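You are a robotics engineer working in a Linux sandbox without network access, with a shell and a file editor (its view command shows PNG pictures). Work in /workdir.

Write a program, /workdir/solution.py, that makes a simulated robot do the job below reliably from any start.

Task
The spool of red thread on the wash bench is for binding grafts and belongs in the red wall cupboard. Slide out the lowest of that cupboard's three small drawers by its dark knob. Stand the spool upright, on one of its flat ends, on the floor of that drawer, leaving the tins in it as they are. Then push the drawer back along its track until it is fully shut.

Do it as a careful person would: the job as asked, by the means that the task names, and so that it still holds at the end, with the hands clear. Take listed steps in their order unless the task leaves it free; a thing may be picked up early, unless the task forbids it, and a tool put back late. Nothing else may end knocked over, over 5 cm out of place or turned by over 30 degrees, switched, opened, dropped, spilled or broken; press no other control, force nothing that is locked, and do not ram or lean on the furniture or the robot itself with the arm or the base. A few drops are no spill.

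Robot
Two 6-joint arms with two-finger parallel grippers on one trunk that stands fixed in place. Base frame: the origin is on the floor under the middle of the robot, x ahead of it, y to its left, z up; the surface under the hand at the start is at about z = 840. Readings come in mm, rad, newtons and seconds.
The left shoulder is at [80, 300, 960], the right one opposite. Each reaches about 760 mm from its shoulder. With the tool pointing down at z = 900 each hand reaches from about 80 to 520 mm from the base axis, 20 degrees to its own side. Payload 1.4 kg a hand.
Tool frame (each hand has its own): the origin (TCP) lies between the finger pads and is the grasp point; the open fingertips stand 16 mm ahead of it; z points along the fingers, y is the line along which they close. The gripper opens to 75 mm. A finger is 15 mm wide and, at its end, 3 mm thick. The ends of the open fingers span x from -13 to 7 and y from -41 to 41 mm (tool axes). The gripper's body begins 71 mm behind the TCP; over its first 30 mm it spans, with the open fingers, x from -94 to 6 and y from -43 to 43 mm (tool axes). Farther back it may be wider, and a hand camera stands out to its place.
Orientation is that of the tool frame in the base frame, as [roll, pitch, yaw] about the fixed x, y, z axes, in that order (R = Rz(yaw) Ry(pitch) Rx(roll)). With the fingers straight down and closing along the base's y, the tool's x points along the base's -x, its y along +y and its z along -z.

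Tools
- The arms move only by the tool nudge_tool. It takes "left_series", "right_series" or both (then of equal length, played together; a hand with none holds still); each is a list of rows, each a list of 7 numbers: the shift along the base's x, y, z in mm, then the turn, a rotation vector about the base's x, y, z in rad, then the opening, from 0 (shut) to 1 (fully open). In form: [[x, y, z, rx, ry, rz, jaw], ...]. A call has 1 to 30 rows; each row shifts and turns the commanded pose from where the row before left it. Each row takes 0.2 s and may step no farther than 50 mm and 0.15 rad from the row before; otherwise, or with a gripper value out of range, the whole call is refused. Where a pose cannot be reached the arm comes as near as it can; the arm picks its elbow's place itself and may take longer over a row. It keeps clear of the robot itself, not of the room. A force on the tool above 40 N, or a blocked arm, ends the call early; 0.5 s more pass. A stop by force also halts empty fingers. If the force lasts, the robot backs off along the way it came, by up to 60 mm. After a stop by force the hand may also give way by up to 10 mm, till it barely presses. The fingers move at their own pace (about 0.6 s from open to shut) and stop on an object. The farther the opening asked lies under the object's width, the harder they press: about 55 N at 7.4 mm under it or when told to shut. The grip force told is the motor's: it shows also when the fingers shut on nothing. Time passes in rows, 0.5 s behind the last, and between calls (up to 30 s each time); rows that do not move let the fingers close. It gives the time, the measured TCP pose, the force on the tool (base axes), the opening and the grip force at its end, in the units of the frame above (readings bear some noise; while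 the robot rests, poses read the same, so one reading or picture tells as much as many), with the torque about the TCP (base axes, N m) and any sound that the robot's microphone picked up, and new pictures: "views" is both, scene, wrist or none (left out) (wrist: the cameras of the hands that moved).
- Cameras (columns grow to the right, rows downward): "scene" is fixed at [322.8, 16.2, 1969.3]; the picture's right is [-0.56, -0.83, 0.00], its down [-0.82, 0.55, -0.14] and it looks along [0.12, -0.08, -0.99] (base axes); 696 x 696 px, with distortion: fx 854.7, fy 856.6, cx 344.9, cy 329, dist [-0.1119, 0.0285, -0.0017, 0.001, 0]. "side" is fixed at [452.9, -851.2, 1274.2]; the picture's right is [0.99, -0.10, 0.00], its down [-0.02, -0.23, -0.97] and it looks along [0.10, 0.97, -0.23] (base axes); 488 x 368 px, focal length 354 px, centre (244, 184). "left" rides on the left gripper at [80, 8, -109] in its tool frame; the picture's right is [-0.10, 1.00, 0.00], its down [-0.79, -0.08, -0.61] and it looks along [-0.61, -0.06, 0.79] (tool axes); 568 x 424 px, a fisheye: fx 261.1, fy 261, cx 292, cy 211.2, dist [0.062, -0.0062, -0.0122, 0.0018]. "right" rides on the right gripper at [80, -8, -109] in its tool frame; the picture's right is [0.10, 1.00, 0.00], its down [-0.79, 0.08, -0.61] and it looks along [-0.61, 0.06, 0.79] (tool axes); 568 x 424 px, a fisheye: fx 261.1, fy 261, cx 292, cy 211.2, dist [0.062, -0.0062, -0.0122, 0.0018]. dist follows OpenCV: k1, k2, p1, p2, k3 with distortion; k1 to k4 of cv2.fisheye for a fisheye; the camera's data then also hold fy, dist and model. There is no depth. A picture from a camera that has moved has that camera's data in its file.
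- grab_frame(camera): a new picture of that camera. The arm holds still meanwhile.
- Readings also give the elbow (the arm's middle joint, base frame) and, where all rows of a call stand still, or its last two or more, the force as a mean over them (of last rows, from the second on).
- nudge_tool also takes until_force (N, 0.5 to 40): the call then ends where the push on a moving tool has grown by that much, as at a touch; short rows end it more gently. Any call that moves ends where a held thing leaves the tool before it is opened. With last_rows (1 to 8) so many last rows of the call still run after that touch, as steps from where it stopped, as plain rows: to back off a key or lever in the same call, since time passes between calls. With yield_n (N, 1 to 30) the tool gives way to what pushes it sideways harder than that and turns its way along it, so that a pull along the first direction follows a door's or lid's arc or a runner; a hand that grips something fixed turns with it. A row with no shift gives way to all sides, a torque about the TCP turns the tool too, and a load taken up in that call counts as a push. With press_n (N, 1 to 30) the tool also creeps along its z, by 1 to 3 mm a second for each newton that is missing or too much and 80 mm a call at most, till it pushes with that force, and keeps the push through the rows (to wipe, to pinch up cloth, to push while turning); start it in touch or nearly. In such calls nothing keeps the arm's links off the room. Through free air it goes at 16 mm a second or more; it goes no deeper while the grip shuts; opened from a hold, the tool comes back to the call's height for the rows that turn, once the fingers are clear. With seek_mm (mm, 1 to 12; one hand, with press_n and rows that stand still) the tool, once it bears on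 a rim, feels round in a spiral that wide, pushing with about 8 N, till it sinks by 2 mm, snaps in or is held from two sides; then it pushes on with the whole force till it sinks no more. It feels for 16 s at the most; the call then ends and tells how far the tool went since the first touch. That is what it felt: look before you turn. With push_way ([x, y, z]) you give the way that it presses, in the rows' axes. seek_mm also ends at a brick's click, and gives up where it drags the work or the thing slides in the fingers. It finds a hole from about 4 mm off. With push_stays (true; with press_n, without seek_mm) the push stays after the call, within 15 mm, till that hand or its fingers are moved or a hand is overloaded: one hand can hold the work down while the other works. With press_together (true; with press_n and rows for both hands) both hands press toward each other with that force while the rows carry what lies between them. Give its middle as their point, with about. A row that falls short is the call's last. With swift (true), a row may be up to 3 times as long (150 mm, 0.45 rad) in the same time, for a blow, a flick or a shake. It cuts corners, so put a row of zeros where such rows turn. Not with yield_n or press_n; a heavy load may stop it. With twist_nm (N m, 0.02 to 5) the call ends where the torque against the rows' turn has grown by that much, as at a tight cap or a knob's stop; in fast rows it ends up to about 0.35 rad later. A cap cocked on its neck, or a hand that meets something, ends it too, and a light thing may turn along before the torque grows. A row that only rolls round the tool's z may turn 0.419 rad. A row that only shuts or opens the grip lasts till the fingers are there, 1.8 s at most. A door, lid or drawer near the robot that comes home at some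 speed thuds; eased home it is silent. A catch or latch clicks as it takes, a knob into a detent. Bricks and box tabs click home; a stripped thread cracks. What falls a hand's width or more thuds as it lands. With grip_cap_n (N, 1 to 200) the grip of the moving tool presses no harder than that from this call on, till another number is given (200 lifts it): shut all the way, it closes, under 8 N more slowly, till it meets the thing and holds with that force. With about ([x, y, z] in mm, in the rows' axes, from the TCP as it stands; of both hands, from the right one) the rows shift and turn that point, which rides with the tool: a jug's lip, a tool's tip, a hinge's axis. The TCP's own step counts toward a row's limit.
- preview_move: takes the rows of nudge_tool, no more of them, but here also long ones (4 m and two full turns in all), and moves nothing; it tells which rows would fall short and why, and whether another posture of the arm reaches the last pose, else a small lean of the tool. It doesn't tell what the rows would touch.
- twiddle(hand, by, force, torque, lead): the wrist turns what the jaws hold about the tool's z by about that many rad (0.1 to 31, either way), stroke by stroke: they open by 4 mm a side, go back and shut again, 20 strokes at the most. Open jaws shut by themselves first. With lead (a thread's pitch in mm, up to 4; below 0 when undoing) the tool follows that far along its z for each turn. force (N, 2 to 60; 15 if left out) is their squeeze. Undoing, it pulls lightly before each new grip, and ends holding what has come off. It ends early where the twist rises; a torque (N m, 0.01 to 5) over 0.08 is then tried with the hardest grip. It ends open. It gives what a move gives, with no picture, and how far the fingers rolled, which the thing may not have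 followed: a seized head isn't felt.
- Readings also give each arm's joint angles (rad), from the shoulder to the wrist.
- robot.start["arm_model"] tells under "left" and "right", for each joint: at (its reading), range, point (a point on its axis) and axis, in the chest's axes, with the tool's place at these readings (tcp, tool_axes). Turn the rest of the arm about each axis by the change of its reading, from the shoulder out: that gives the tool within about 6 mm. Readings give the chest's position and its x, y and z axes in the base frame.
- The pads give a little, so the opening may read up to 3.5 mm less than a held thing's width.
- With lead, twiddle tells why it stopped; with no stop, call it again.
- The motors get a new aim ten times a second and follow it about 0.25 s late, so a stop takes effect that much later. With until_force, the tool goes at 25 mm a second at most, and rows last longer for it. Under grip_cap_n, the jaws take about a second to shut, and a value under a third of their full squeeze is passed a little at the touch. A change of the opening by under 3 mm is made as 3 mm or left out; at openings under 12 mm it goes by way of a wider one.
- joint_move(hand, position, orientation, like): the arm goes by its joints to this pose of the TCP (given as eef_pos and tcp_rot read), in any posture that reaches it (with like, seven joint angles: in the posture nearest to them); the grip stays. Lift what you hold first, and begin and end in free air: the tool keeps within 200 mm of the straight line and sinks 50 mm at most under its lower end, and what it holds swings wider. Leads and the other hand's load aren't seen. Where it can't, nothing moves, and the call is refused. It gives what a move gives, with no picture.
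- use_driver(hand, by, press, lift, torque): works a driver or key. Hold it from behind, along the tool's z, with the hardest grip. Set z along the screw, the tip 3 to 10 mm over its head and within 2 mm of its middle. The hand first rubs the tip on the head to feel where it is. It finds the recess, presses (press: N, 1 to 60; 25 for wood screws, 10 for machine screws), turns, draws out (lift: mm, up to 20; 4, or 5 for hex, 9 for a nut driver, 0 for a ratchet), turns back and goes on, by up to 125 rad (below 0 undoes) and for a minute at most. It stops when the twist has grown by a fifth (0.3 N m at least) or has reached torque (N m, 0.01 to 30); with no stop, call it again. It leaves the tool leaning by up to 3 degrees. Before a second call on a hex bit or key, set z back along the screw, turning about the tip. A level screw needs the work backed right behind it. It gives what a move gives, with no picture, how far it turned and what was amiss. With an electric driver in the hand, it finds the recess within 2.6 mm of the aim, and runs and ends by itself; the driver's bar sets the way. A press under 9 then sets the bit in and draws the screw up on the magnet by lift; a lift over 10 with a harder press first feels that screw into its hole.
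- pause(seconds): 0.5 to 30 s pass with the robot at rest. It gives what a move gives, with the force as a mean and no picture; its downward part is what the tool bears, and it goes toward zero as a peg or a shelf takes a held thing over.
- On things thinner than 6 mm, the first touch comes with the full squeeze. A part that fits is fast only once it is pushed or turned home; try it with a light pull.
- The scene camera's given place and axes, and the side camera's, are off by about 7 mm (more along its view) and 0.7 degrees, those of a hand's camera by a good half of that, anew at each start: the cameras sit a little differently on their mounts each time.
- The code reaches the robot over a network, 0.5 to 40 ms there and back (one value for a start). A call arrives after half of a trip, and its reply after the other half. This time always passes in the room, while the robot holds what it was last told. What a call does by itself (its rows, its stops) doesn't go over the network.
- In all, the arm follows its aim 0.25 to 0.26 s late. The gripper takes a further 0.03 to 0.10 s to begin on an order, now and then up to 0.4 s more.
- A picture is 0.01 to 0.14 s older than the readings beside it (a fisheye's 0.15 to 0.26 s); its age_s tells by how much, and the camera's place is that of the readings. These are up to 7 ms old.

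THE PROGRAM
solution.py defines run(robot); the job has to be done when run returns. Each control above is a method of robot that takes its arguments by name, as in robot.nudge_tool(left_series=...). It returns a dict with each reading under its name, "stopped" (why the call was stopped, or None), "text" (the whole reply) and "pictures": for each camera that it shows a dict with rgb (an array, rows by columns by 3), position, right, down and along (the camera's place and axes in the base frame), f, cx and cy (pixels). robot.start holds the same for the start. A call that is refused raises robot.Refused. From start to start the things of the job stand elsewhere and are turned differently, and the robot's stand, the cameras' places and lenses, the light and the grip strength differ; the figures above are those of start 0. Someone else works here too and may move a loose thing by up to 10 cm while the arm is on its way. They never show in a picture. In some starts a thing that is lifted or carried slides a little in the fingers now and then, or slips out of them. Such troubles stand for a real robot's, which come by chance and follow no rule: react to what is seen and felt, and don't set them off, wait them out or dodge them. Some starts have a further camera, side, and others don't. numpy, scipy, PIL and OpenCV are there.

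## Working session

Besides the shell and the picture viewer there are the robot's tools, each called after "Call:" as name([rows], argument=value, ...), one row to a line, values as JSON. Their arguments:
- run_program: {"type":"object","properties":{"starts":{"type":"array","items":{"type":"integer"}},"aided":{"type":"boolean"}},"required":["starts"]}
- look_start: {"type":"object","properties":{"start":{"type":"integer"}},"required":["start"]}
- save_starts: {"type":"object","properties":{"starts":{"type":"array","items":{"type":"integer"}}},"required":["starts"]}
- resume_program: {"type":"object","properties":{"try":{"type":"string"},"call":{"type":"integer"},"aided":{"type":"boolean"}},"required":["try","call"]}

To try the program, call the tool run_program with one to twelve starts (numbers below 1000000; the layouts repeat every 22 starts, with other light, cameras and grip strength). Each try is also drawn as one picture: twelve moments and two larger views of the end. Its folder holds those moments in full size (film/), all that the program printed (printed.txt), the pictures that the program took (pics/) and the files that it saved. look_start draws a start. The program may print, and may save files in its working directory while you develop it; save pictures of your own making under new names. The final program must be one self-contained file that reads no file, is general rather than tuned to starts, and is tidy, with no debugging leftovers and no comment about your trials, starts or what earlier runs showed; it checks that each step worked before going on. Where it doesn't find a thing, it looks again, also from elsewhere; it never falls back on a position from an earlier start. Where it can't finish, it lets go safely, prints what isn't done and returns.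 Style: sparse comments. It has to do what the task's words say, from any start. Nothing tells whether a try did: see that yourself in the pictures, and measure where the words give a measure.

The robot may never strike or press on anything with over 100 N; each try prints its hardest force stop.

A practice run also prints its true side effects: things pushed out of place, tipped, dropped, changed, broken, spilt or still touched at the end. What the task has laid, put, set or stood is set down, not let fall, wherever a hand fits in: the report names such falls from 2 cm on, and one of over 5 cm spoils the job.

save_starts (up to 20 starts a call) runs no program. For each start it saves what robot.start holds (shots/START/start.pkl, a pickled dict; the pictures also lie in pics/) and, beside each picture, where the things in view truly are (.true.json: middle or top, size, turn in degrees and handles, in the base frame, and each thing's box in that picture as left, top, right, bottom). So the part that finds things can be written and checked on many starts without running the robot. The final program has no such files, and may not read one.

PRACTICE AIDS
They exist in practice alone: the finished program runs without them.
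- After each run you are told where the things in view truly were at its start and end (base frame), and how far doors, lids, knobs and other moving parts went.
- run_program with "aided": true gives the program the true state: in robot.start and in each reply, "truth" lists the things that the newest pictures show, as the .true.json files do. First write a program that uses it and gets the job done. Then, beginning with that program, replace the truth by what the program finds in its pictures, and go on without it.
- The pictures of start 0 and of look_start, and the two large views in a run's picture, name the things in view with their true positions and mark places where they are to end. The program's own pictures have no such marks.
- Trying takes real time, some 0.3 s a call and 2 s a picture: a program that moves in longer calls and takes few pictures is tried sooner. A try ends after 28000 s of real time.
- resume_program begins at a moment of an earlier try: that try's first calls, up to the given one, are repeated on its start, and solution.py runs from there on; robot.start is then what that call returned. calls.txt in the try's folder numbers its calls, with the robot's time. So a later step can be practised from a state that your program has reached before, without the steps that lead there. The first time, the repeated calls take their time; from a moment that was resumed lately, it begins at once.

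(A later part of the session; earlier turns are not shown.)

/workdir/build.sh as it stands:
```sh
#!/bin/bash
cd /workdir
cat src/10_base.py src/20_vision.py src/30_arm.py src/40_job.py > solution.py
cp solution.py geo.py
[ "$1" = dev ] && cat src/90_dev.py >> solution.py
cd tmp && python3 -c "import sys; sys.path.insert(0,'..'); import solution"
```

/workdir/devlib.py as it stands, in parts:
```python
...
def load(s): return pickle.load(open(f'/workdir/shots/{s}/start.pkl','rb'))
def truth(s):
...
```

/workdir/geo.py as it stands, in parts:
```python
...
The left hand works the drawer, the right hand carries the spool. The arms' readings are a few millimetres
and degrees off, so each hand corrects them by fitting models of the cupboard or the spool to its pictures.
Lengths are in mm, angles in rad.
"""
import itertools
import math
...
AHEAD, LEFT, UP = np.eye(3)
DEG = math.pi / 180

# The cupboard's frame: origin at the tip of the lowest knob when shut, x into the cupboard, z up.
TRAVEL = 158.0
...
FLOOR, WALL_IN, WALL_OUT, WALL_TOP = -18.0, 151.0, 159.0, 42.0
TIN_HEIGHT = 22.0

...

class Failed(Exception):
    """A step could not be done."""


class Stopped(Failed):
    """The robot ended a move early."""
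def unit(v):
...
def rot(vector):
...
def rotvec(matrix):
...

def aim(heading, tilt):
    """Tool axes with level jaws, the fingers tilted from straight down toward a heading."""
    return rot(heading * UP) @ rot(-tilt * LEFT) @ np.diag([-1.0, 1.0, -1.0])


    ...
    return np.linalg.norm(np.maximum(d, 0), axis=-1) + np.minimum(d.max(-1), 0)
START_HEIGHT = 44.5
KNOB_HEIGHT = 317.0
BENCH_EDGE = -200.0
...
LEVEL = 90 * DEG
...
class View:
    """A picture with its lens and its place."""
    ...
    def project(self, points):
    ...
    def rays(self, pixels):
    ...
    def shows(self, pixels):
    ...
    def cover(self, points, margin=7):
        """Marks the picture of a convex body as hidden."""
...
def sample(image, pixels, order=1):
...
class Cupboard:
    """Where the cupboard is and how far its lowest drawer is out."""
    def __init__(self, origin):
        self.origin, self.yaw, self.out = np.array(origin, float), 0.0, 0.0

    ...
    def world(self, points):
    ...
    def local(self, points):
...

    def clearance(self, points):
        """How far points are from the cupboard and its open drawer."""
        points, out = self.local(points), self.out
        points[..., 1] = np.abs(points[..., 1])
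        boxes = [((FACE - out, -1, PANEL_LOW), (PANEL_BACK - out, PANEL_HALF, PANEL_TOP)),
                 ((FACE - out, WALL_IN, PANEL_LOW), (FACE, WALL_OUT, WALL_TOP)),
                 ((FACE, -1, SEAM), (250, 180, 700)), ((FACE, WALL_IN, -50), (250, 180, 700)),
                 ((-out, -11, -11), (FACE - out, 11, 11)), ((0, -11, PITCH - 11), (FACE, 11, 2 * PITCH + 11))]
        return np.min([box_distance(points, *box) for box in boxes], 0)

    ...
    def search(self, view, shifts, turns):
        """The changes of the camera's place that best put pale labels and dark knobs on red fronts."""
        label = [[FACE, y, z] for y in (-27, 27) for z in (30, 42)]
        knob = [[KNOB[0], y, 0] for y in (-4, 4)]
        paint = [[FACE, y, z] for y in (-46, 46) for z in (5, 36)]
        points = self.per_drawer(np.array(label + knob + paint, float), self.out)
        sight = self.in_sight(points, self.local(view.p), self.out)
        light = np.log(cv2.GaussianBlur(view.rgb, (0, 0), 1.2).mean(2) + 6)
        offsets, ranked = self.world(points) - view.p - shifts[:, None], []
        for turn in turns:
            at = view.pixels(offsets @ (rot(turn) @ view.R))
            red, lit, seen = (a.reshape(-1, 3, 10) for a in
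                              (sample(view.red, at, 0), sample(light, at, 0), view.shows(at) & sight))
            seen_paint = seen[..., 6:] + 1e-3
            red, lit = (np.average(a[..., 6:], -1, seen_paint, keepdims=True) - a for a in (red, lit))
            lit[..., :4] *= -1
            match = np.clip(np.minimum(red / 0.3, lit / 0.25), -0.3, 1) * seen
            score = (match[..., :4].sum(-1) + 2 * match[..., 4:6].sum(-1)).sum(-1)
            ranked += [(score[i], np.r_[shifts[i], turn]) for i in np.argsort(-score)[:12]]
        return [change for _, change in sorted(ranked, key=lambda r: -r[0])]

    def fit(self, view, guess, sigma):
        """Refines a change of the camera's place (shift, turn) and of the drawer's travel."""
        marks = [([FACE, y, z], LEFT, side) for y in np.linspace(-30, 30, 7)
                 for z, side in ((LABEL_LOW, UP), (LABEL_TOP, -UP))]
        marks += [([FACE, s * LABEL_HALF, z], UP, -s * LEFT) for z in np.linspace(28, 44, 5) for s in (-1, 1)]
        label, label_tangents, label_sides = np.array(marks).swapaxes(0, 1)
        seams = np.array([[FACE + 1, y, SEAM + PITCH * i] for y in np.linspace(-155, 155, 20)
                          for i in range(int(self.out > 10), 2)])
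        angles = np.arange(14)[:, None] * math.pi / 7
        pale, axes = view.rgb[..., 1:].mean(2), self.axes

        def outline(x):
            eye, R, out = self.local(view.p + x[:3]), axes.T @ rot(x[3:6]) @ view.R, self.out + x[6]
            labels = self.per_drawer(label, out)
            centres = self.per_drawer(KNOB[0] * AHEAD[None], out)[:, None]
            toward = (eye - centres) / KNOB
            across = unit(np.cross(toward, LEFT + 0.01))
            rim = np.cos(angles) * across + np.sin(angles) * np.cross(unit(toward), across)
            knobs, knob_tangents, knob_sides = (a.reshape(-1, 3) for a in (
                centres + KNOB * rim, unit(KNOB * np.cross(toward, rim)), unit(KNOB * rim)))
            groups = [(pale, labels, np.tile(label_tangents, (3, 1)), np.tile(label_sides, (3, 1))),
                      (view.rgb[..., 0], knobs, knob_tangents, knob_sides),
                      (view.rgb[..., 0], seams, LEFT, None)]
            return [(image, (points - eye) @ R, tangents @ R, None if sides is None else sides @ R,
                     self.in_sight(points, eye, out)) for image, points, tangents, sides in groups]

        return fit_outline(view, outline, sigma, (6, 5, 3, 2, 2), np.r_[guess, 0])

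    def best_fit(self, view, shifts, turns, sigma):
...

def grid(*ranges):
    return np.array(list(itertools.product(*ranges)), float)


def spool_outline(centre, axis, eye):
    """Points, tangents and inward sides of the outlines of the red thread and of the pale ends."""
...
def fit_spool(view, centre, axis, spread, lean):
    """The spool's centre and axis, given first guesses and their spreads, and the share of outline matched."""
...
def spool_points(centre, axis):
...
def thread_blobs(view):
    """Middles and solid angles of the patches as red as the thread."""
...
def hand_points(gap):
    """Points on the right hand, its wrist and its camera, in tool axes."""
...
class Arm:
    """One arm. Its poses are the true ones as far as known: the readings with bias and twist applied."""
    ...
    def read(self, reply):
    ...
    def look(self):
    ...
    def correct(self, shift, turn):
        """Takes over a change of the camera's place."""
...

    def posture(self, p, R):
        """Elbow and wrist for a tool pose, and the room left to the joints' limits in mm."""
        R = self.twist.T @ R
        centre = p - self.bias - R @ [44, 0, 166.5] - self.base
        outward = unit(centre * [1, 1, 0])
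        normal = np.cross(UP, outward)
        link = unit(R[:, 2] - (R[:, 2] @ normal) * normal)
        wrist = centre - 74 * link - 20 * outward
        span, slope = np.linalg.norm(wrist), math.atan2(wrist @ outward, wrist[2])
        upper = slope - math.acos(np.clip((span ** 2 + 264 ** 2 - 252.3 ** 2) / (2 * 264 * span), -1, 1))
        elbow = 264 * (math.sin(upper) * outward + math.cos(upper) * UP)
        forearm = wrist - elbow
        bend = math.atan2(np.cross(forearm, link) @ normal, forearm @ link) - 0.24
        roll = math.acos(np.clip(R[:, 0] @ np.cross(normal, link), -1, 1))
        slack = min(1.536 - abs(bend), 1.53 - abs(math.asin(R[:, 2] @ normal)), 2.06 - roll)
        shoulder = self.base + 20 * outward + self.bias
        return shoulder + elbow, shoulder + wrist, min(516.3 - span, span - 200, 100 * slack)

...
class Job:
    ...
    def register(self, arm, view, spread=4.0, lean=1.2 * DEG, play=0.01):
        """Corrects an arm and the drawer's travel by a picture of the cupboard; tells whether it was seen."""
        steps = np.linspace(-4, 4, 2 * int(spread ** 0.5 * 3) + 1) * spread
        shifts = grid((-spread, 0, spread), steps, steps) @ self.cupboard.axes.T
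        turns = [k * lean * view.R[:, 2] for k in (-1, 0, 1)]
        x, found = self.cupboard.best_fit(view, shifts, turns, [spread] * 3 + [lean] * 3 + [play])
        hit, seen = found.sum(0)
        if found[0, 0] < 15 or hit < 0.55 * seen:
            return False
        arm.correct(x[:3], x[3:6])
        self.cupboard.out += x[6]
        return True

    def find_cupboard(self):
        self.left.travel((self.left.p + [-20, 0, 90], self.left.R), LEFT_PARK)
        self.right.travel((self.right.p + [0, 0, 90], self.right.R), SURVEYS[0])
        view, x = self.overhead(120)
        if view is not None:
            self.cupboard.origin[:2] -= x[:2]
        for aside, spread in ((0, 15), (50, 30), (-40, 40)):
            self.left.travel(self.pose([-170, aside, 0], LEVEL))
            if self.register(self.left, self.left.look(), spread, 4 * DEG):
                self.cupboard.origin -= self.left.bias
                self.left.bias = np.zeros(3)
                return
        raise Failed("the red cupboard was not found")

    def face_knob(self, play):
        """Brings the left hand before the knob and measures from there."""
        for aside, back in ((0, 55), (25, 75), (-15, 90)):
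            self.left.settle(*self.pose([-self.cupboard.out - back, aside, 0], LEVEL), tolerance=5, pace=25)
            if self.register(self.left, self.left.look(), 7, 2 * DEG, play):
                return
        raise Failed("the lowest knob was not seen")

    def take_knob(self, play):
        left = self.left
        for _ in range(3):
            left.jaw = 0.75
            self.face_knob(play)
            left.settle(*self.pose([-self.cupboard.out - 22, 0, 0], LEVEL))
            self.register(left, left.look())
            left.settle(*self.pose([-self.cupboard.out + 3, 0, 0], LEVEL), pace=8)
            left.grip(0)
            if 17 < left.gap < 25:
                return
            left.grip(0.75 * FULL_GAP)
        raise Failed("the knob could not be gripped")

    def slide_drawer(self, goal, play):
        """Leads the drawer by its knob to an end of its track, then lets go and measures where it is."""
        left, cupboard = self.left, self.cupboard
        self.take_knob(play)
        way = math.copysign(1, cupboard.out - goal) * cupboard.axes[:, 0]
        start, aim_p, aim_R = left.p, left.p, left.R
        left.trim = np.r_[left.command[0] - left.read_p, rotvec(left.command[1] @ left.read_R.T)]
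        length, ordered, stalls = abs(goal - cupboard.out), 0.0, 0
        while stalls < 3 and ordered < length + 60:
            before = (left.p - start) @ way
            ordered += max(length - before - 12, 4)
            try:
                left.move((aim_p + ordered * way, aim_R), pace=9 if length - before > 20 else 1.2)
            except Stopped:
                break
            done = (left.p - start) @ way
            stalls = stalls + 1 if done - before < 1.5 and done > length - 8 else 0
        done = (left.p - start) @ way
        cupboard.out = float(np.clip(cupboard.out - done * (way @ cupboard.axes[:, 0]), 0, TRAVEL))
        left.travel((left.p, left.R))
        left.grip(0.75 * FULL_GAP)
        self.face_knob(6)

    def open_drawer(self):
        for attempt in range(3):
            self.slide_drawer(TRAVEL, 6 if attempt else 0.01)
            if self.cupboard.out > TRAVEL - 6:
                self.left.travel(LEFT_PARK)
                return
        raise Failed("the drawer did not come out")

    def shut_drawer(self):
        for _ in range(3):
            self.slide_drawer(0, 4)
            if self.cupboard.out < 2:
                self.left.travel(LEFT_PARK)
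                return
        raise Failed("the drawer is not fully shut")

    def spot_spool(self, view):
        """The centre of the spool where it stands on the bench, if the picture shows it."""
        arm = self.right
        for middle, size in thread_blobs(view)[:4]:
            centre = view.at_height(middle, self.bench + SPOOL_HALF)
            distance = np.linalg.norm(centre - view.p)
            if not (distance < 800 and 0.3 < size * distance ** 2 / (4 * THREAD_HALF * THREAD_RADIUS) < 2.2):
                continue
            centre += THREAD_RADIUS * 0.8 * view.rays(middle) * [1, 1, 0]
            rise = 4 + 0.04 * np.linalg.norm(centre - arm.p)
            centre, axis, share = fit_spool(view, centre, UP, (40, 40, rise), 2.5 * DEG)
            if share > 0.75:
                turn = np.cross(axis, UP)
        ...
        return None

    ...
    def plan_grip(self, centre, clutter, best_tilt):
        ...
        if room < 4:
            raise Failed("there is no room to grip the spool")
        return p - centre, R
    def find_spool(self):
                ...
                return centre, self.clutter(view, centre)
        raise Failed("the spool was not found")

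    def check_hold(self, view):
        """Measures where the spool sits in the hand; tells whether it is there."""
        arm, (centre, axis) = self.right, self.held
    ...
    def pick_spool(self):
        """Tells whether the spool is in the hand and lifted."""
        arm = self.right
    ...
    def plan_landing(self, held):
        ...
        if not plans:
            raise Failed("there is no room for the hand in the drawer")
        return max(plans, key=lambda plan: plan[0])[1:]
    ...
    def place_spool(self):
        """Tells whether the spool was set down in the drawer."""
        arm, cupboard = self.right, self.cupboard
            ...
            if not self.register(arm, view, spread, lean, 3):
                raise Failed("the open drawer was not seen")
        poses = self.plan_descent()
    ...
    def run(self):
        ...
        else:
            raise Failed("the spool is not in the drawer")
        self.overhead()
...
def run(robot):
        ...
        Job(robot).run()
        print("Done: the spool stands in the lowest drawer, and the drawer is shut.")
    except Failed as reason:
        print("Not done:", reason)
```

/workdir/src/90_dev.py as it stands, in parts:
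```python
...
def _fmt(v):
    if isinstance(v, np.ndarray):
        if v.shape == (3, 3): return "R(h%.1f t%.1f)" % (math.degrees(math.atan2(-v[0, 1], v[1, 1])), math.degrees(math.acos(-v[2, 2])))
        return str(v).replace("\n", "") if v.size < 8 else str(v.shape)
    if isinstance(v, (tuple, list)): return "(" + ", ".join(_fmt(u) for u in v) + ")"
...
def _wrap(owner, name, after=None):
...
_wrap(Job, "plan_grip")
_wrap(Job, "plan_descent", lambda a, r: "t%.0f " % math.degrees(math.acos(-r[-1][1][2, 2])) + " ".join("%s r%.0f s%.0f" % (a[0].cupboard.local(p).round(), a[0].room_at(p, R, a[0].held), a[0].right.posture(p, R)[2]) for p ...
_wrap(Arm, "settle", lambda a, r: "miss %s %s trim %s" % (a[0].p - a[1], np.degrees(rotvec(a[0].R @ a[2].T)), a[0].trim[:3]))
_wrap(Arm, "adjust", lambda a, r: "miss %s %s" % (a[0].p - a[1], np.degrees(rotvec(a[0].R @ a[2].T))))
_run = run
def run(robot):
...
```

View /workdir/tmp/a.png

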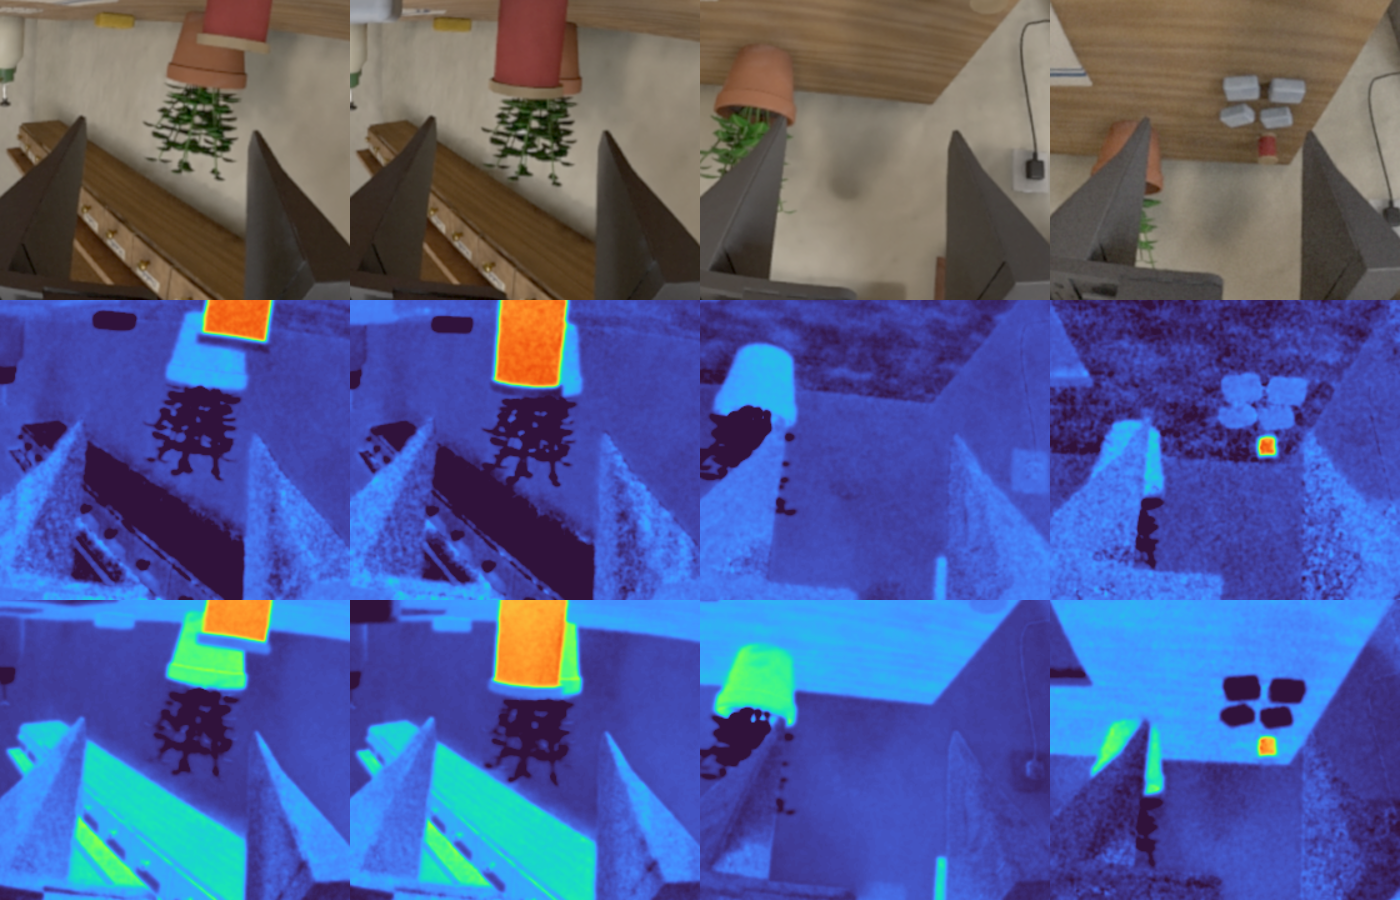

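```bash
cd /workdir && cp -r src old/src1 && python3 - <<'E'
import re
b=open('src/10_base.py').read()
b=b[:b.index('START_HEIGHT = 44.5')]
old=b[b.index('TIN_HEIGHT = 22.0'):b.index('class Failed')]
b=b.replace(old,'''KNOB_HEIGHT, BENCH_EDGE = 317.0, -200.0

SPOOL_HALF, SPOOL_RADIUS = 22.0, 15.7
THREAD_HALF, THREAD_RADIUS = 17.85, 13.75
SOAP_HEIGHT = 18.0

FULL_GAP, KNOB_GAP, RELEASE_GAP = 75.0, 56.0, 48.0
FULL_SPAN = 516.3
START_HEIGHT = 44.5
# In a good grip the spool's axis crosses the fingers' lower edge at CROSSING (tool axes), BITE under its top.
CROSSING, BITE = np.array([7.0, 0.0, 4.0]), 13.0


''')
b=b.replace('''def aim(heading, tilt):
    """Tool axes with level jaws, the fingers tilted from straight down toward a heading."""
    return rot(heading * UP) @ rot(-tilt * LEFT) @ np.diag([-1.0, 1.0, -1.0])
''','''def aim(heading, tilt, roll=0.0):
    """Tool axes with the fingers tilted from straight down toward a heading."""
    return rot(heading * UP) @ rot(-tilt * LEFT) @ np.diag([-1.0, 1.0, -1.0]) @ rot(roll * UP)


def grid(*ranges):
    return np.array(list(itertools.product(*ranges)), float)
''')
open('src/10_base.py','w').write(b)
v=open('src/20_vision.py').read()
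v=v.replace('''def grid(*ranges):
    return np.array(list(itertools.product(*ranges)), float)


''','')
open('src/20_vision.py','w').write(v)

a=open('src/30_arm.py').read()
a=a[:a.index('    def posture(self')]+'''    def wrist(self, p, R):
        """For tool poses as read: the line from the shoulder to the wrist, and the way of the next link."""
        centre = p - R @ [44, 0, 166.5] - self.base
        outward = unit(centre * [1, 1, 0])
        normal = np.cross(UP, outward)
        link = unit(R[..., 2] - np.sum(R[..., 2] * normal, -1, keepdims=True) * normal)
        return centre - 74 * link - 20 * outward, link

    def span(self, p, R):
        return np.linalg.norm(self.wrist(p - self.bias, self.twist.T @ R)[0], axis=-1)

    def posture(self, p, R):
        """Elbow and wrist for a tool pose, and the room left to the joints' limits in mm."""
        R = self.twist.T @ R
        wrist, link = self.wrist(p - self.bias, R)
        outward = unit(wrist * [1, 1, 0])
        normal = np.cross(UP, outward)
        span, slope = np.linalg.norm(wrist), math.atan2(wrist @ outward, wrist[2])
        upper = slope - math.acos(np.clip((span ** 2 + 264 ** 2 - 252.3 ** 2) / (2 * 264 * span), -1, 1))
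        elbow = 264 * (math.sin(upper) * outward + math.cos(upper) * UP)
        forearm = wrist - elbow
        bend = math.atan2(np.cross(forearm, link) @ normal, forearm @ link) - 0.24
        roll = math.acos(np.clip(R[:, 0] @ np.cross(normal, link), -1, 1))
        slack = min(1.536 - abs(bend), 1.53 - abs(math.asin(R[:, 2] @ normal)), 2.06 - roll)
        shoulder = self.base + 20 * outward + self.bias
        return shoulder + elbow, shoulder + wrist, min(FULL_SPAN - span, span - 200, 100 * slack)

    def send(self, rows):
        for first in range(0, len(rows), 30):
            series = [[*map(float, row), float(self.jaw)] for row in rows[first:first + 30]]
            reply = self.robot.nudge_tool(**{self.side + "_series": series})
            self.read(reply)
            if reply["stopped"]:
                self.command, self.trim = (self.read_p, self.read_R), np.zeros(6)
                raise Stopped(reply["stopped"])

    def move(self, *poses, pace=30.0, rigid=False):
        """Goes smoothly through poses, at most pace mm a row.

        A rigid move keeps the elbow still: near full stretch, friction makes the hand jerk when it bends.
        """
        points, turns = [self.command[0]], [self.command[1]]
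        for p, R in poses:
            p, R = p - self.bias + self.trim[:3], rot(self.trim[3:]) @ self.twist.T @ R
            if rigid:
                line = self.wrist(p, R)[0]
                p = p - line + unit(line) * np.linalg.norm(self.wrist(*self.command)[0])
            points.append(p)
            turns.append(R)
        turns = Rotation.from_matrix(turns)
        lengths = np.maximum(np.linalg.norm(np.diff(points, axis=0), axis=1),
                             300 * (turns[1:] * turns[:-1].inv()).magnitude())
        marks = np.r_[0, np.cumsum(lengths + 1e-3)]
        t = np.linspace(0, 1, math.ceil(1.5 * marks[-1] / pace) + 1)
        along = np.minimum(marks[-1] * t * t * (3 - 2 * t), marks[-1])
        path, axes = interp1d(marks, points, axis=0)(along), Slerp(marks, turns)(along)
        rows = np.c_[np.diff(path, axis=0), (axes[1:] * axes[:-1].inv()).as_rotvec()]
        self.command = points[-1], turns[-1].as_matrix()
        self.send([*rows, np.zeros(6)])

    def travel(self, *poses):
        self.trim = np.zeros(6)
        self.move(*poses)

    def step(self, p, R, pace, rigid=False, tolerance=0.0):
        """Moves, then leads the command by what the soft joints leave over; tells whether that is in tolerance."""
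        self.move((p, R), pace=pace, rigid=rigid)
        miss = np.r_[p - self.p, rotvec(R @ self.R.T)]
        if rigid:
            outward = unit(self.wrist(*self.command)[0])
            miss[:3] -= (miss[:3] @ outward) * outward
        if max(np.linalg.norm(miss[:3]), 100 * np.linalg.norm(miss[3:])) < tolerance:
            return True
        limit = np.repeat([18, 4 * DEG], 3)
        self.trim = np.clip(self.trim + 0.7 * miss, -limit, limit)
        return False

    def settle(self, p, R, tolerance=2.0, pace=12.0, rigid=False):
        for _ in range(7):
            if self.step(p, R, pace, rigid, tolerance):
                return

    def lower(self, p, R):
        """Sinks from just above a pose until what the hand holds stands, or to a little under that pose."""
        stalls = 0
        for depth in np.arange(-6, 16, 2):
            before = self.p[2]
            self.move((p - depth * UP, R), pace=2, rigid=True)
            stalls = stalls + 1 if before - self.p[2] < 0.8 and self.p[2] < p[2] + 5 else 0
            if stalls == 2 or self.p[2] < p[2] - 6:
                return

    def grip(self, gap):
        self.jaw = gap / FULL_GAP
        self.send(np.zeros((4, 6)))
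'''
open('src/30_arm.py','w').write(a)
E
cat > src/40_job.py <<'E'


class Job:
    def __init__(self, robot):
        self.robot = robot
        self.left, self.right = Arm(robot, "left"), Arm(robot, "right")
        self.bench = self.right.p[2] - START_HEIGHT
        self.cupboard = Cupboard([620, 0, self.bench + KNOB_HEIGHT])
        self.left_rest = np.array([390, 200, self.bench + 250]), aim(-0.4, 1.3)
        self.right_rest = np.array([400, -330, self.bench + 190]), aim(0, 38 * DEG)
        self.lane = None
        self.held = None

    def overhead(self, spread=24):
        """A scene picture placed by the cupboard, and the shift of the camera that this took."""
        for _ in range(2):
            view = View(self.robot.grab_frame(camera="scene")["pictures"]["scene"])
            steps = np.arange(-spread, spread + 1, 3)
            sigma = [spread, spread, 12, 0.008, 0.008, 0.008, 0.01 + 0.02 * self.cupboard.out]
            x, found = self.cupboard.best_fit(view, grid(steps, steps, (-15, 0, 15)), [np.zeros(3)], sigma)
            if found[0, 0] > 25:
                view.move(x[:3], x[3:6])
                return view, x[:3]
        return None, np.zeros(3)

    def register(self, arm, view, spread=4.0, lean=1.2 * DEG, play=0.01):
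        """Corrects an arm and the drawer's travel by a picture of the cupboard; tells whether it was seen."""
        steps = np.linspace(-4, 4, 2 * int(spread ** 0.5 * 3) + 1) * spread
        shifts = grid((-spread, 0, spread), steps, steps)
        turns = [k * lean * view.R[:, 2] for k in (-1, 0, 1)]
        x, found = self.cupboard.best_fit(view, shifts, turns, [spread] * 3 + [lean] * 3 + [play])
        hit, seen = found.sum(0)
        if found[0, 0] < 15 or hit < 0.55 * seen:
            return False
        arm.correct(x[:3], x[3:6])
        self.cupboard.out += x[6]
        return True

    def find_cupboard(self):
        left, cupboard = self.left, self.cupboard
        left.travel((left.p + [-20, 0, 90], left.R), self.left_rest)
        self.right.travel((self.right.p + 90 * UP, self.right.R), self.right_rest)
        cupboard.origin[:2] -= self.overhead(120)[1][:2]
        for aside, spread in ((0, 15), (50, 30), (-40, 40)):
            left.travel((cupboard.origin + [-170, aside, 0], LEVEL))
            if self.register(left, left.look(), spread, 4 * DEG):
                shared = left.bias * [0.5, 0.5, 0]
                cupboard.origin, left.bias = cupboard.origin - shared, left.bias - shared
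                return
        raise Failed("the red cupboard was not found")

    def face_knob(self, play):
        """Brings the left hand before the knob and measures from there."""
        for back, aside in ((55, 0), (75, 25), (90, -15)):
            self.left.settle(self.cupboard.knob + [-back, aside, 0], LEVEL, tolerance=5, pace=25)
            if self.register(self.left, self.left.look(), 7, 2 * DEG, play):
                return
        raise Failed("the lowest knob was not seen")

    def take_knob(self, play):
        left = self.left
        for _ in range(3):
            left.jaw = KNOB_GAP / FULL_GAP
            self.face_knob(play)
            left.settle(self.cupboard.knob - 22 * AHEAD, LEVEL)
            self.register(left, left.look())
            left.settle(self.cupboard.knob + 3 * AHEAD, LEVEL, pace=8)
            left.grip(0)
            if 17 < left.gap < 25:
                return
            left.grip(KNOB_GAP)
        raise Failed("the knob could not be gripped")

    def slide_drawer(self, goal, play):
        """Leads the drawer by its knob to an end of its track, then lets go and measures where it is."""
        left, cupboard = self.left, self.cupboard
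        self.take_knob(play)
        way = math.copysign(1, cupboard.out - goal) * AHEAD
        start, R = left.p, left.R
        left.trim = np.r_[left.command[0] - left.read_p, rotvec(left.command[1] @ left.read_R.T)]
        length, ordered, done, stalls = abs(goal - cupboard.out), 0.0, 0.0, 0
        with contextlib.suppress(Stopped):
            while stalls < 3 and ordered < length + 60:
                ordered += max(length - done - 12, 3.5)
                left.move((start + ordered * way, R), pace=9 if length - done > 20 else 1.0)
                done, before = (left.p - start) @ way, done
                stalls = stalls + 1 if done - before < 1.3 and done > length - 8 else 0
        cupboard.out = float(np.clip(cupboard.out - (left.p - start)[0], 0, TRAVEL))
        left.travel((left.p, left.R))
        left.grip(KNOB_GAP)
        self.face_knob(6)

    def open_drawer(self):
        for attempt in range(3):
            self.slide_drawer(TRAVEL, 6 if attempt else 0.01)
            if self.cupboard.out > TRAVEL - 6:
                self.left.travel(self.left_rest)
                return
        raise Failed("the drawer did not come out")

    def shut_drawer(self):
        for _ in range(3):
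            self.slide_drawer(0, 4)
            if self.cupboard.out < 2:
                self.left.travel(self.left_rest)
                return
        raise Failed("the drawer is not fully shut")

    def choose_lane(self):
        """Finds the strip of the drawer's floor that is farthest from the green tins and from the sides."""
        view, _ = self.overhead()
        if view is None:
            raise Failed("the open drawer was not seen")
        xs, ys = np.arange(-100, -20, 3), np.arange(-140, 141, 2)
        red = sample(view.red, view.project(self.cupboard.origin + grid(xs, ys, (FLOOR + 15,)))).reshape(len(xs), -1)
        green = red < np.percentile(red, 80, axis=1, keepdims=True) - 0.3
        taken = np.r_[-WALL_IN, ys[green.mean(0) > 0.25], WALL_IN]
        widest = np.argmax(np.diff(taken))
        if taken[widest + 1] - taken[widest] < 75:
            raise Failed("there is no free place in the drawer")
        self.lane = min(taken[widest:widest + 2].mean(), taken[widest] + 60)

    def guess_spool(self, view):
        """Rough centres of what may be the spool, by its size in the picture and its height on the bench."""
        for middle, size in thread_blobs(view)[:4]:
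            ray = view.rays(middle)
            by_size = math.sqrt(4 * THREAD_HALF * THREAD_RADIUS * max(math.hypot(*ray[:2]) ** 2, 0.3) / size)
            drop = view.p[2] - self.bench - SPOOL_HALF
            doubt = 14 + 0.05 * by_size
            miss = drop + ray[2] * by_size
            gain = -ray[2] * (0.12 * by_size) ** 2 / ((0.12 * by_size * ray[2]) ** 2 + doubt ** 2)
            centre = view.p + (by_size + gain * miss + 0.5 * THREAD_RADIUS) * ray
            if by_size < 900 and abs(miss) < 3 * doubt + 0.35 * abs(drop):
                yield centre

    def spot_spool(self, view, rise=5.0):
        """The centre of the spool where it stands on the bench, if the picture shows it.

        Since the spool is upright and its height known, this also corrects the arm and the picture.
        """
        arm = self.right
        for guess in self.guess_spool(view):
            centre, axis, share = fit_spool(view, guess, UP, (20, 20, 12), 2.5 * DEG)
            if share > 0.75:
                turn = np.cross(axis, UP)
                upright = arm.p + rot(turn) @ (centre - arm.p)
                upright[2] = self.bench + SPOOL_HALF
                shift = upright + rot(turn) @ (view.p - centre) - view.p
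                arm.correct(shift, turn)
                view.move(shift, turn)
                return upright
        return None

    def clutter(self, view, centre):
        """Places round the spool that are taken by something pale, such as soap, or can't be seen."""
        places = grid(np.arange(-200, 50, 5), np.arange(-200, 201, 5), (0,)) + [*centre[:2], self.bench + 15]
        places = places[places[:, 1] < self.cupboard.origin[1] + BENCH_EDGE - 5]
        at = view.project(places)
        seen, tint = view.shows(at), sample(view.blue - view.red, at)
        unseen = ~seen & (np.linalg.norm(places - centre, axis=1) > 60)
        return places[unseen | seen & (tint > np.median(tint[seen]) + 0.4)]

    def overlook(self, target):
        """A pose beside the cupboard from which the right hand sees a place on the bench and its surroundings."""
        x, y, _ = self.cupboard.origin
        p = np.array([np.clip(target[0] - 145, 340, min(x - 10, 595)), min(y - 285, target[1]), self.bench + 125])
        p[1] = max(p[1], y - 310 - max(x - 60 - p[0], 0))
        return p, aim(math.atan2(target[1] - p[1], target[0] - p[0] + 140), 32 * DEG)

    def find_spool(self):
        arm = self.right
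        p, R = self.right_rest
        for pose in ((p, R), (p - 30 * UP, aim(0, 8 * DEG)), (p + [30, -90, 0], aim(0.4, 35 * DEG)),
                     (p + [0, -40, 0], aim(-0.6, 30 * DEG))):
            arm.travel(pose)
            for guess in list(self.guess_spool(arm.look()))[:2]:
                for _ in range(2):
                    arm.travel(self.overlook(guess))
                    view = arm.look()
                    centre = self.spot_spool(view)
                    if centre is None:
                        break
                    if np.linalg.norm(self.overlook(centre)[0] - self.overlook(guess)[0]) < 35:
                        return centre, self.clutter(view, centre)
                    guess = centre
        raise Failed("the spool was not found")

    def plan_grip(self, centre, clutter, best_tilt):
        """The grip on the spool's top that keeps clear of everything and is nearest the wanted tilt.

        Gives the hand's axes and its offsets from the spool: at the grip, above it, and clear of the cupboard.
        """
        arm, hand, tree = self.right, hand_points(FULL_GAP), cKDTree(np.r_[clutter[:, :2], [[0, 0]]])
        motors = grid((-140, -112, -84), (-28, 0, 28), (-195, -166, -137))
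        options = grid(np.arange(-60, 61, 4), np.arange(36, 76, 2), (-10, 0, 10), (0, 4, 8))
        costs = (options[:, 1] - best_tilt / DEG) ** 2 / 30 + np.abs(options) @ [0.12, 0, 0.7, 2]
        best, plan = math.inf, None
        for cost, (*angles, shy) in sorted(zip(costs, map(tuple, options))):
            if cost > best:
                break
            R = aim(*np.radians(angles))
            p = centre + (SPOOL_HALF - BITE + 0.6 * shy) * UP - R @ (CROSSING + shy * UP)
            if arm.span(p, R) > FULL_SPAN - 1:
                continue
            elbow, wrist, slack = arm.posture(p, R)
            points = p + hand @ R.T
            height = points[:, 2] - self.bench
            off_bench = np.maximum(height, points[:, 1] - self.cupboard.origin[1] - BENCH_EDGE - 15)
            off_clutter = np.maximum(height - SOAP_HEIGHT, tree.query(points[:, :2])[0] - 6)
            room = min(off_bench.min(), off_clutter.min())
            if room < 4 or slack < 1:
                continue
            lift = max(30, 30 - height.min())
            back = -unit(R[:, 2] * [1, 1, 0])
            above = lift * UP + np.clip(arm.span(p + lift * UP, R) - arm.span(p, R), 0, 15) * back
            clear = above + 25 * UP + 28 * back - 30 * LEFT
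            swept = np.r_[np.linspace(0 * above, above, 3), np.linspace(above, clear, 5)][:, None]
            headroom = min(self.cupboard.clearance(p + motors @ R.T + swept).min(),
                           self.cupboard.clearance(np.linspace(elbow + 50 * UP, wrist, 8) + swept).min() - 38)
            cost += 4 * max(11 - room, 0) + 3 * max(8 - slack, 0) + max(50 - headroom, 0) ** 2 / 60
            if headroom > 6 and cost < best:
                best, plan = cost, (R, p - centre + [0 * above, above, clear])
        if plan is None:
            raise Failed("there is no room to grip the spool")
        return plan

    def check_hold(self, view):
        """Measures where the spool sits in the hand; tells whether it is there."""
        arm, (centre, axis) = self.right, self.held
        if arm.gap < 20:
            return False
        centre, axis, share = fit_spool(view, arm.p + arm.R @ centre, arm.R @ axis, (5, 5, 5), 6 * DEG)
        if share > 0.6:
            self.held = (centre - arm.p) @ arm.R, axis @ arm.R
        view.cover(spool_points(arm.p + arm.R @ self.held[0], arm.R @ self.held[1]))
        return True

    def close_in(self, centre, R, offsets):
        """Brings the open fingers round the spool; gives its centre, or None if it is no longer there."""
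        arm, (grip, above, clear) = self.right, offsets
        arm.travel((centre + clear, R))
        for offset, rigid in ((above, False), (above, False), (0.35 * above + 0.65 * grip, True), (grip, True), (grip, True)):
            if (arm.p + arm.R @ arm.mount)[2] > self.bench + 10:
                seen = self.spot_spool(arm.look())
                if seen is None or np.linalg.norm(seen - centre) > (8 if rigid else 35):
                    return None
                centre = seen
            if np.linalg.norm(centre + offset - arm.p) > 3:
                arm.settle(centre + offset, R, 2 if rigid else 4, rigid=rigid)
        return centre

    def pick_spool(self):
        """Tells whether the spool is in the hand and lifted."""
        arm = self.right
        arm.jaw = 1.0
        centre, clutter = self.find_spool()
        best_tilt = math.acos(-self.plan_descent()[-1][1][2, 2])
        R, offsets = self.plan_grip(centre, clutter, best_tilt)
        reached = self.close_in(centre, R, offsets)
        if reached is not None:
            centre = reached
            self.held = (centre - arm.p) @ arm.R, UP @ arm.R
            arm.grip(0)
            if not 24 < arm.gap < 35:
                self.held = None
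                arm.grip(FULL_GAP)
        if arm.p[2] < (centre + offsets[1])[2]:
            arm.move((centre + offsets[1], R), pace=10, rigid=True)
        arm.move((centre + offsets[2], R), pace=15)
        return self.held is not None and self.check_hold(arm.look())

    def plan_descent(self, slacks=(8, 16, 30, 50)):
        """Poses that lower the spool to the drawer's floor with the elbow kept still.

        The camera hangs below the hand, so the drawer's front has to pass between it and the gripper's body.
        """
        arm, cupboard, heights = self.right, self.cupboard, np.arange(90, -1, -10)
        plans = []
        for tilt in np.arange(54, 79, 0.5) * DEG:
            axes = np.array([aim(0, tilt + 0.15 * DEG * height) for height in heights])
            up = axes[-1][2]
            centre, axis = self.held or (CROSSING - (SPOOL_HALF - BITE) * up, up)
            spool = spool_points(centre, axis)
            points = np.r_[hand_points(RELEASE_GAP), spool] @ axes.swapaxes(1, 2)
            for slack in slacks:
                path = cupboard.origin + grid((-35,), (self.lane,), FLOOR - (spool @ up).min() + heights)
                for _ in range(3):
                    path[:, 0] -= (arm.span(path, axes) - FULL_SPAN + slack) / 0.8
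                if -80 < path[-1, 0] - cupboard.origin[0] < 0:
                    room = cupboard.clearance(path[:, None] + points).min()
                    lean = math.acos(min(axis @ up, 1)) / DEG
                    plans.append((min(room, 12) - lean ** 2 / 100, room, list(zip(path, axes))))
        _, room, poses = max(plans, key=lambda plan: plan[0], default=(0, -1, None))
        if room < 0:
            raise Failed("there is no room for the hand in the drawer")
        return poses

    def place_spool(self):
        """Tells whether the spool was set down in the drawer."""
        arm, origin = self.right, self.cupboard.origin
        R = self.plan_descent()[0][1]
        beside, over = origin + [-150, -285, 150], origin + [-130, self.lane, 150]
        arm.travel((np.r_[beside[:2], self.bench + 170], R), (beside, R), (over, R))
        for offset, spread, lean in (([0, 0, 0], 12, 3 * DEG), ([35, 0, -15], 4, 1.2 * DEG)):
            arm.settle(over + offset, R, 6)
            view = arm.look()
            if not self.check_hold(view):
                return False
            if not self.register(arm, view, spread, lean, 3):
                raise Failed("the open drawer was not seen")
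        arm.settle(*self.plan_descent()[0], 4)
        view = arm.look()
        self.check_hold(view)
        self.register(arm, view, 2.5, 0.7 * DEG, 1)
        poses = self.plan_descent([FULL_SPAN - arm.span(arm.p, arm.R)])
        for pose in poses[1:-1]:
            arm.step(*pose, pace=6, rigid=True)
        arm.lower(*poses[-1])
        arm.grip(RELEASE_GAP)
        self.held = None
        for pose in poses[-2::-1]:
            arm.step(*pose, pace=8, rigid=True)
        arm.travel((over, R), (beside, R), self.right_rest)
        return True

    def run(self):
        self.find_cupboard()
        self.open_drawer()
        self.choose_lane()
        for _ in range(6):
            if self.pick_spool() and self.place_spool():
                break
        else:
            raise Failed("the spool is not in the drawer")
        self.overhead()
        self.shut_drawer()


def run(robot):
    try:
        Job(robot).run()
        print("Done: the spool stands in the lowest drawer, and the drawer is shut.")
    except Failed as reason:
        print("Not done:", reason)
E
python3 - <<'E'
b=open('/workdir/src/10_base.py').read()
b=b.replace('import itertools','import contextlib\nimport itertools')
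b=b.replace('DEG = math.pi / 180\n','DEG = math.pi / 180\nLEVEL = np.array([[0.0, 0.0, 1.0], [0.0, 1.0, 0.0], [-1.0, 0.0, 0.0]])\n')
open('/workdir/src/10_base.py','w').write(b)
v=open('/workdir/src/20_vision.py').read()
old=v[v.index('        self.origin, self.yaw, self.out'):v.index('    def clearance')]
v=v.replace(old,'''        self.origin, self.out = np.array(origin, float), 0.0

    @property
    def knob(self):
        return self.origin - self.out * AHEAD

''')
v=v.replace('self.local(points), self.out','points - self.origin, self.out').replace('self.local(view.p)','view.p - self.origin').replace('self.world(points) - view.p','self.origin + points - view.p')
v=v.replace("pale, axes = view.rgb[..., 1:].mean(2), self.axes","pale = view.rgb[..., 1:].mean(2)").replace("self.local(view.p + x[:3]), axes.T @ rot(x[3:6]) @ view.R","view.p + x[:3] - self.origin, rot(x[3:6]) @ view.R")
open('/workdir/src/20_vision.py','w').write(v)
d=open('/workdir/src/90_dev.py').read()
d=d[:d.index('_wrap(Job, "plan_descent"')]+'''_wrap(Job, "choose_lane", lambda a, r: a[0].lane)
_wrap(Job, "plan_descent", lambda a, r: "t%.1f " % math.degrees(math.acos(-r[-1][1][2, 2])) + " ".join("%s r%.0f s%.0f" % ((p - a[0].cupboard.origin).round(), a[0].cupboard.clearance(p + hand_points(48) @ R.T).min(), a[0].right.posture(p, R)[2]) for p, R in r[::3]))
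_wrap(Arm, "step", lambda a, r: "miss %s %s" % (a[0].p - a[1], np.degrees(rotvec(a[0].R @ a[2].T))))
_wrap(Arm, "lower", lambda a, r: "miss %s %s" % (a[0].p - a[1], np.degrees(rotvec(a[0].R @ a[2].T))))
'''+d[d.index('_run = run'):]
d=d.replace('''return "R(h%.1f t%.1f)" % (math.degrees(math.atan2(-v[0, 1], v[1, 1])), math.degrees(math.acos(-v[2, 2])))''','''return "R(h%.0f t%.0f r%.0f)" % (math.degrees(math.atan2(v[1, 2], v[0, 2])), math.degrees(math.acos(-v[2, 2])), math.degrees(math.atan2(v[2, 1], -v[2, 0])))''').replace('v.size < 8','v.size < 10')
open('/workdir/src/90_dev.py','w').write(d)
E
grep -n "yaw\|\.local\|\.world\|\.axes" src/*.py; ./build.sh
cat > t_plan.py <<'E'
from geo import *
from devlib import *
import time
np.set_printoptions(precision=0, suppress=True, linewidth=200)
assert np.allclose(LEVEL,aim(0,90*DEG))
class Rb: pass
for s in range(22):
    r=Rb(); r.start=load(s); T=truth(s); j=Job(r); j.lane=-95
    j.cupboard.origin=np.array(T['grafting drawer'][0]['handles'][0])-[5.5,0,0]; j.cupboard.out=158
    c=np.array(T['thread spool'][0]['centre'])
    cl=np.concatenate([np.array(t['centre'])+grid(range(-20,21,5),range(-15,16,5),(9,))@rot(t['yaw']*DEG*UP).T for t in T['soap tablet']])
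    t=time.time(); bt=math.acos(-j.plan_descent()[-1][1][2,2]); R,off=j.plan_grip(c,cl,bt)
    f=lambda v:"h%.0f t%.0f r%.0f"%(math.degrees(math.atan2(v[1, 2], v[0, 2])), math.degrees(math.acos(-v[2, 2])), math.degrees(math.atan2(v[2, 1], -v[2, 0])))
    R0=aim(math.atan2(R[1,2],R[0,2]),math.acos(-R[2,2]))
    j.held=(-off[0]@R0,R0[2]); P=j.plan_descent(); print('head %.0f'%j.cupboard.clearance(c+grid((-140, -112, -84), (-28, 0, 28), (-195, -166, -137))@R.T+np.linspace(off[1],off[2],5)[:,None]).min(),end=' ')
    print(s,round(bt/DEG),f(R),off[0].round(),'slack %.0f'%j.right.posture(c+off[0],R)[2],'|'," ".join("%s %s r%.0f s%.0f" % ((p-j.cupboard.origin)[::2].round(),f(R)[3:6], j.cupboard.clearance(p+hand_points(48)@R.T).min(), j.right.posture(p, R)[2]) for p, R in P[::9]),round(time.time()-t,1))
E
python3 t_plan.py
```

```text
head 71 0 58 h0 t52 r0 [ 1.  0. 17.] slack 124 | [-64. 113.] t72 r56 s7 [-37.  23.] t59 r9 s8 0.3
head 127 1 64 h4 t58 r0 [ 0.  0. 17.] slack 109 | [-54. 113.] t78 r41 s7 [-31.  23.] t64 r8 s8 0.3
head 136 2 64 h20 t58 r0 [ 0.  0. 17.] slack 111 | [-54. 113.] t78 r41 s7 [-31.  23.] t64 r8 s8 0.3
head 47 3 64 h8 t52 r0 [ 1.  0. 17.] slack 145 | [-56. 114.] t78 r42 s7 [-32.  24.] t64 r8 s8 0.3
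head 128 4 64 h12 t58 r0 [ 0.  0. 17.] slack 85 | [-54. 113.] t78 r40 s7 [-31.  23.] t64 r8 s8 0.3
head 90 5 64 h0 t52 r0 [ 1.  0. 17.] slack 113 | [-55. 114.] t78 r42 s7 [-32.  24.] t64 r8 s8 0.3
head 57 6 64 h-20 t58 r0 [ 0. -0. 17.] slack 61 | [-54. 113.] t78 r41 s7 [-31.  23.] t64 r8 s8 0.3
head 108 7 64 h0 t58 r0 [ 0.  0. 17.] slack 86 | [-54. 113.] t78 r41 s7 [-31.  23.] t64 r8 s8 0.3
head 54 8 64 h28 t58 r0 [ 0.  0. 17.] slack 26 | [-54. 113.] t78 r41 s7 [-31.  23.] t64 r8 s8 0.4
head 73 9 64 h0 t58 r0 [ 0.  0. 17.] slack 131 | [-54. 113.] t78 r41 s7 [-31.  23.] t64 r8 s8 0.3
head 96 10 67 h0 t58 r0 [ 0.  0. 17.] slack 130 | [-48. 113.] t81 r30 s8 [-30.  23.] t68 r8 s8 0.3
head 49 11 67 h8 t58 r0 [ 0.  0. 17.] slack 122 | [-47. 113.] t81 r30 s8 [-29.  23.] t68 r8 s8 0.3
head 52 12 64 h0 t52 r0 [ 1.  0. 17.] slack 134 | [-55. 114.] t78 r42 s7 [-32.  24.] t64 r8 s8 0.3
head 34 13 58 h-12 t62 r10 [-7.  0. 26.] slack 7 | [-73. 120.] t73 r65 s7 [-43.  30.] t60 r12 s8 0.8
head 67 14 64 h-12 t58 r0 [ 0. -0. 17.] slack 122 | [-54. 113.] t78 r40 s7 [-31.  23.] t64 r8 s8 0.3
head 119 15 64 h20 t58 r0 [ 0.  0. 17.] slack 90 | [-54. 113.] t78 r41 s7 [-31.  23.] t64 r8 s8 0.3
head 46 16 64 h0 t58 r0 [ 0.  0. 17.] slack 81 | [-54. 113.] t78 r41 s7 [-31.  23.] t64 r8 s8 0.3
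head 49 17 72 h-16 t58 r10 [-0. -1. 17.] slack 10 | [-44. 114.] t86 r21 s8 [-28.  24.] t72 r7 s8 0.5
head 55 18 67 h-12 t58 r0 [ 0. -0. 17.] slack 106 | [-47. 113.] t81 r30 s8 [-29.  23.] t68 r8 s8 0.3
head 46 19 72 h-20 t60 r10 [-4.  0. 21.] slack 6 | [-45. 117.] t86 r21 s8 [-28.  27.] t72 r8 s8 0.7
head 136 20 64 h0 t58 r0 [ 0.  0. 17.] slack 55 | [-54. 113.] t78 r40 s7 [-31.  23.] t64 r8 s8 0.3
head 76 21 58 h0 t52 r0 [ 1.  0. 17.] slack 141 | [-68. 113.] t72 r60 s7 [-40.  23.] t58 r9 s8 0.3
```

```bash
cd /workdir && python3 - <<'E'
j=open('src/40_job.py').read()
j=j.replace("self.held = (centre - arm.p) @ arm.R, UP @ arm.R\n            arm.grip(0)","self.held = (centre - arm.p) @ arm.R * [1, 0, 1], unit(arm.R[2] * [1, 0, 1])\n            arm.grip(0)").replace("def spot_spool(self, view, rise=5.0)","def spot_spool(self, view)")
open('src/40_job.py','w').write(j)
s=open('summ.py').read()
s+='''    lo=[l.split('miss')[1] for l in t if 'lower ->' in l]
    print('    lower',lo)
'''
open('summ.py','w').write(s)
E
./build.sh dev
```

```text
(no output)
```

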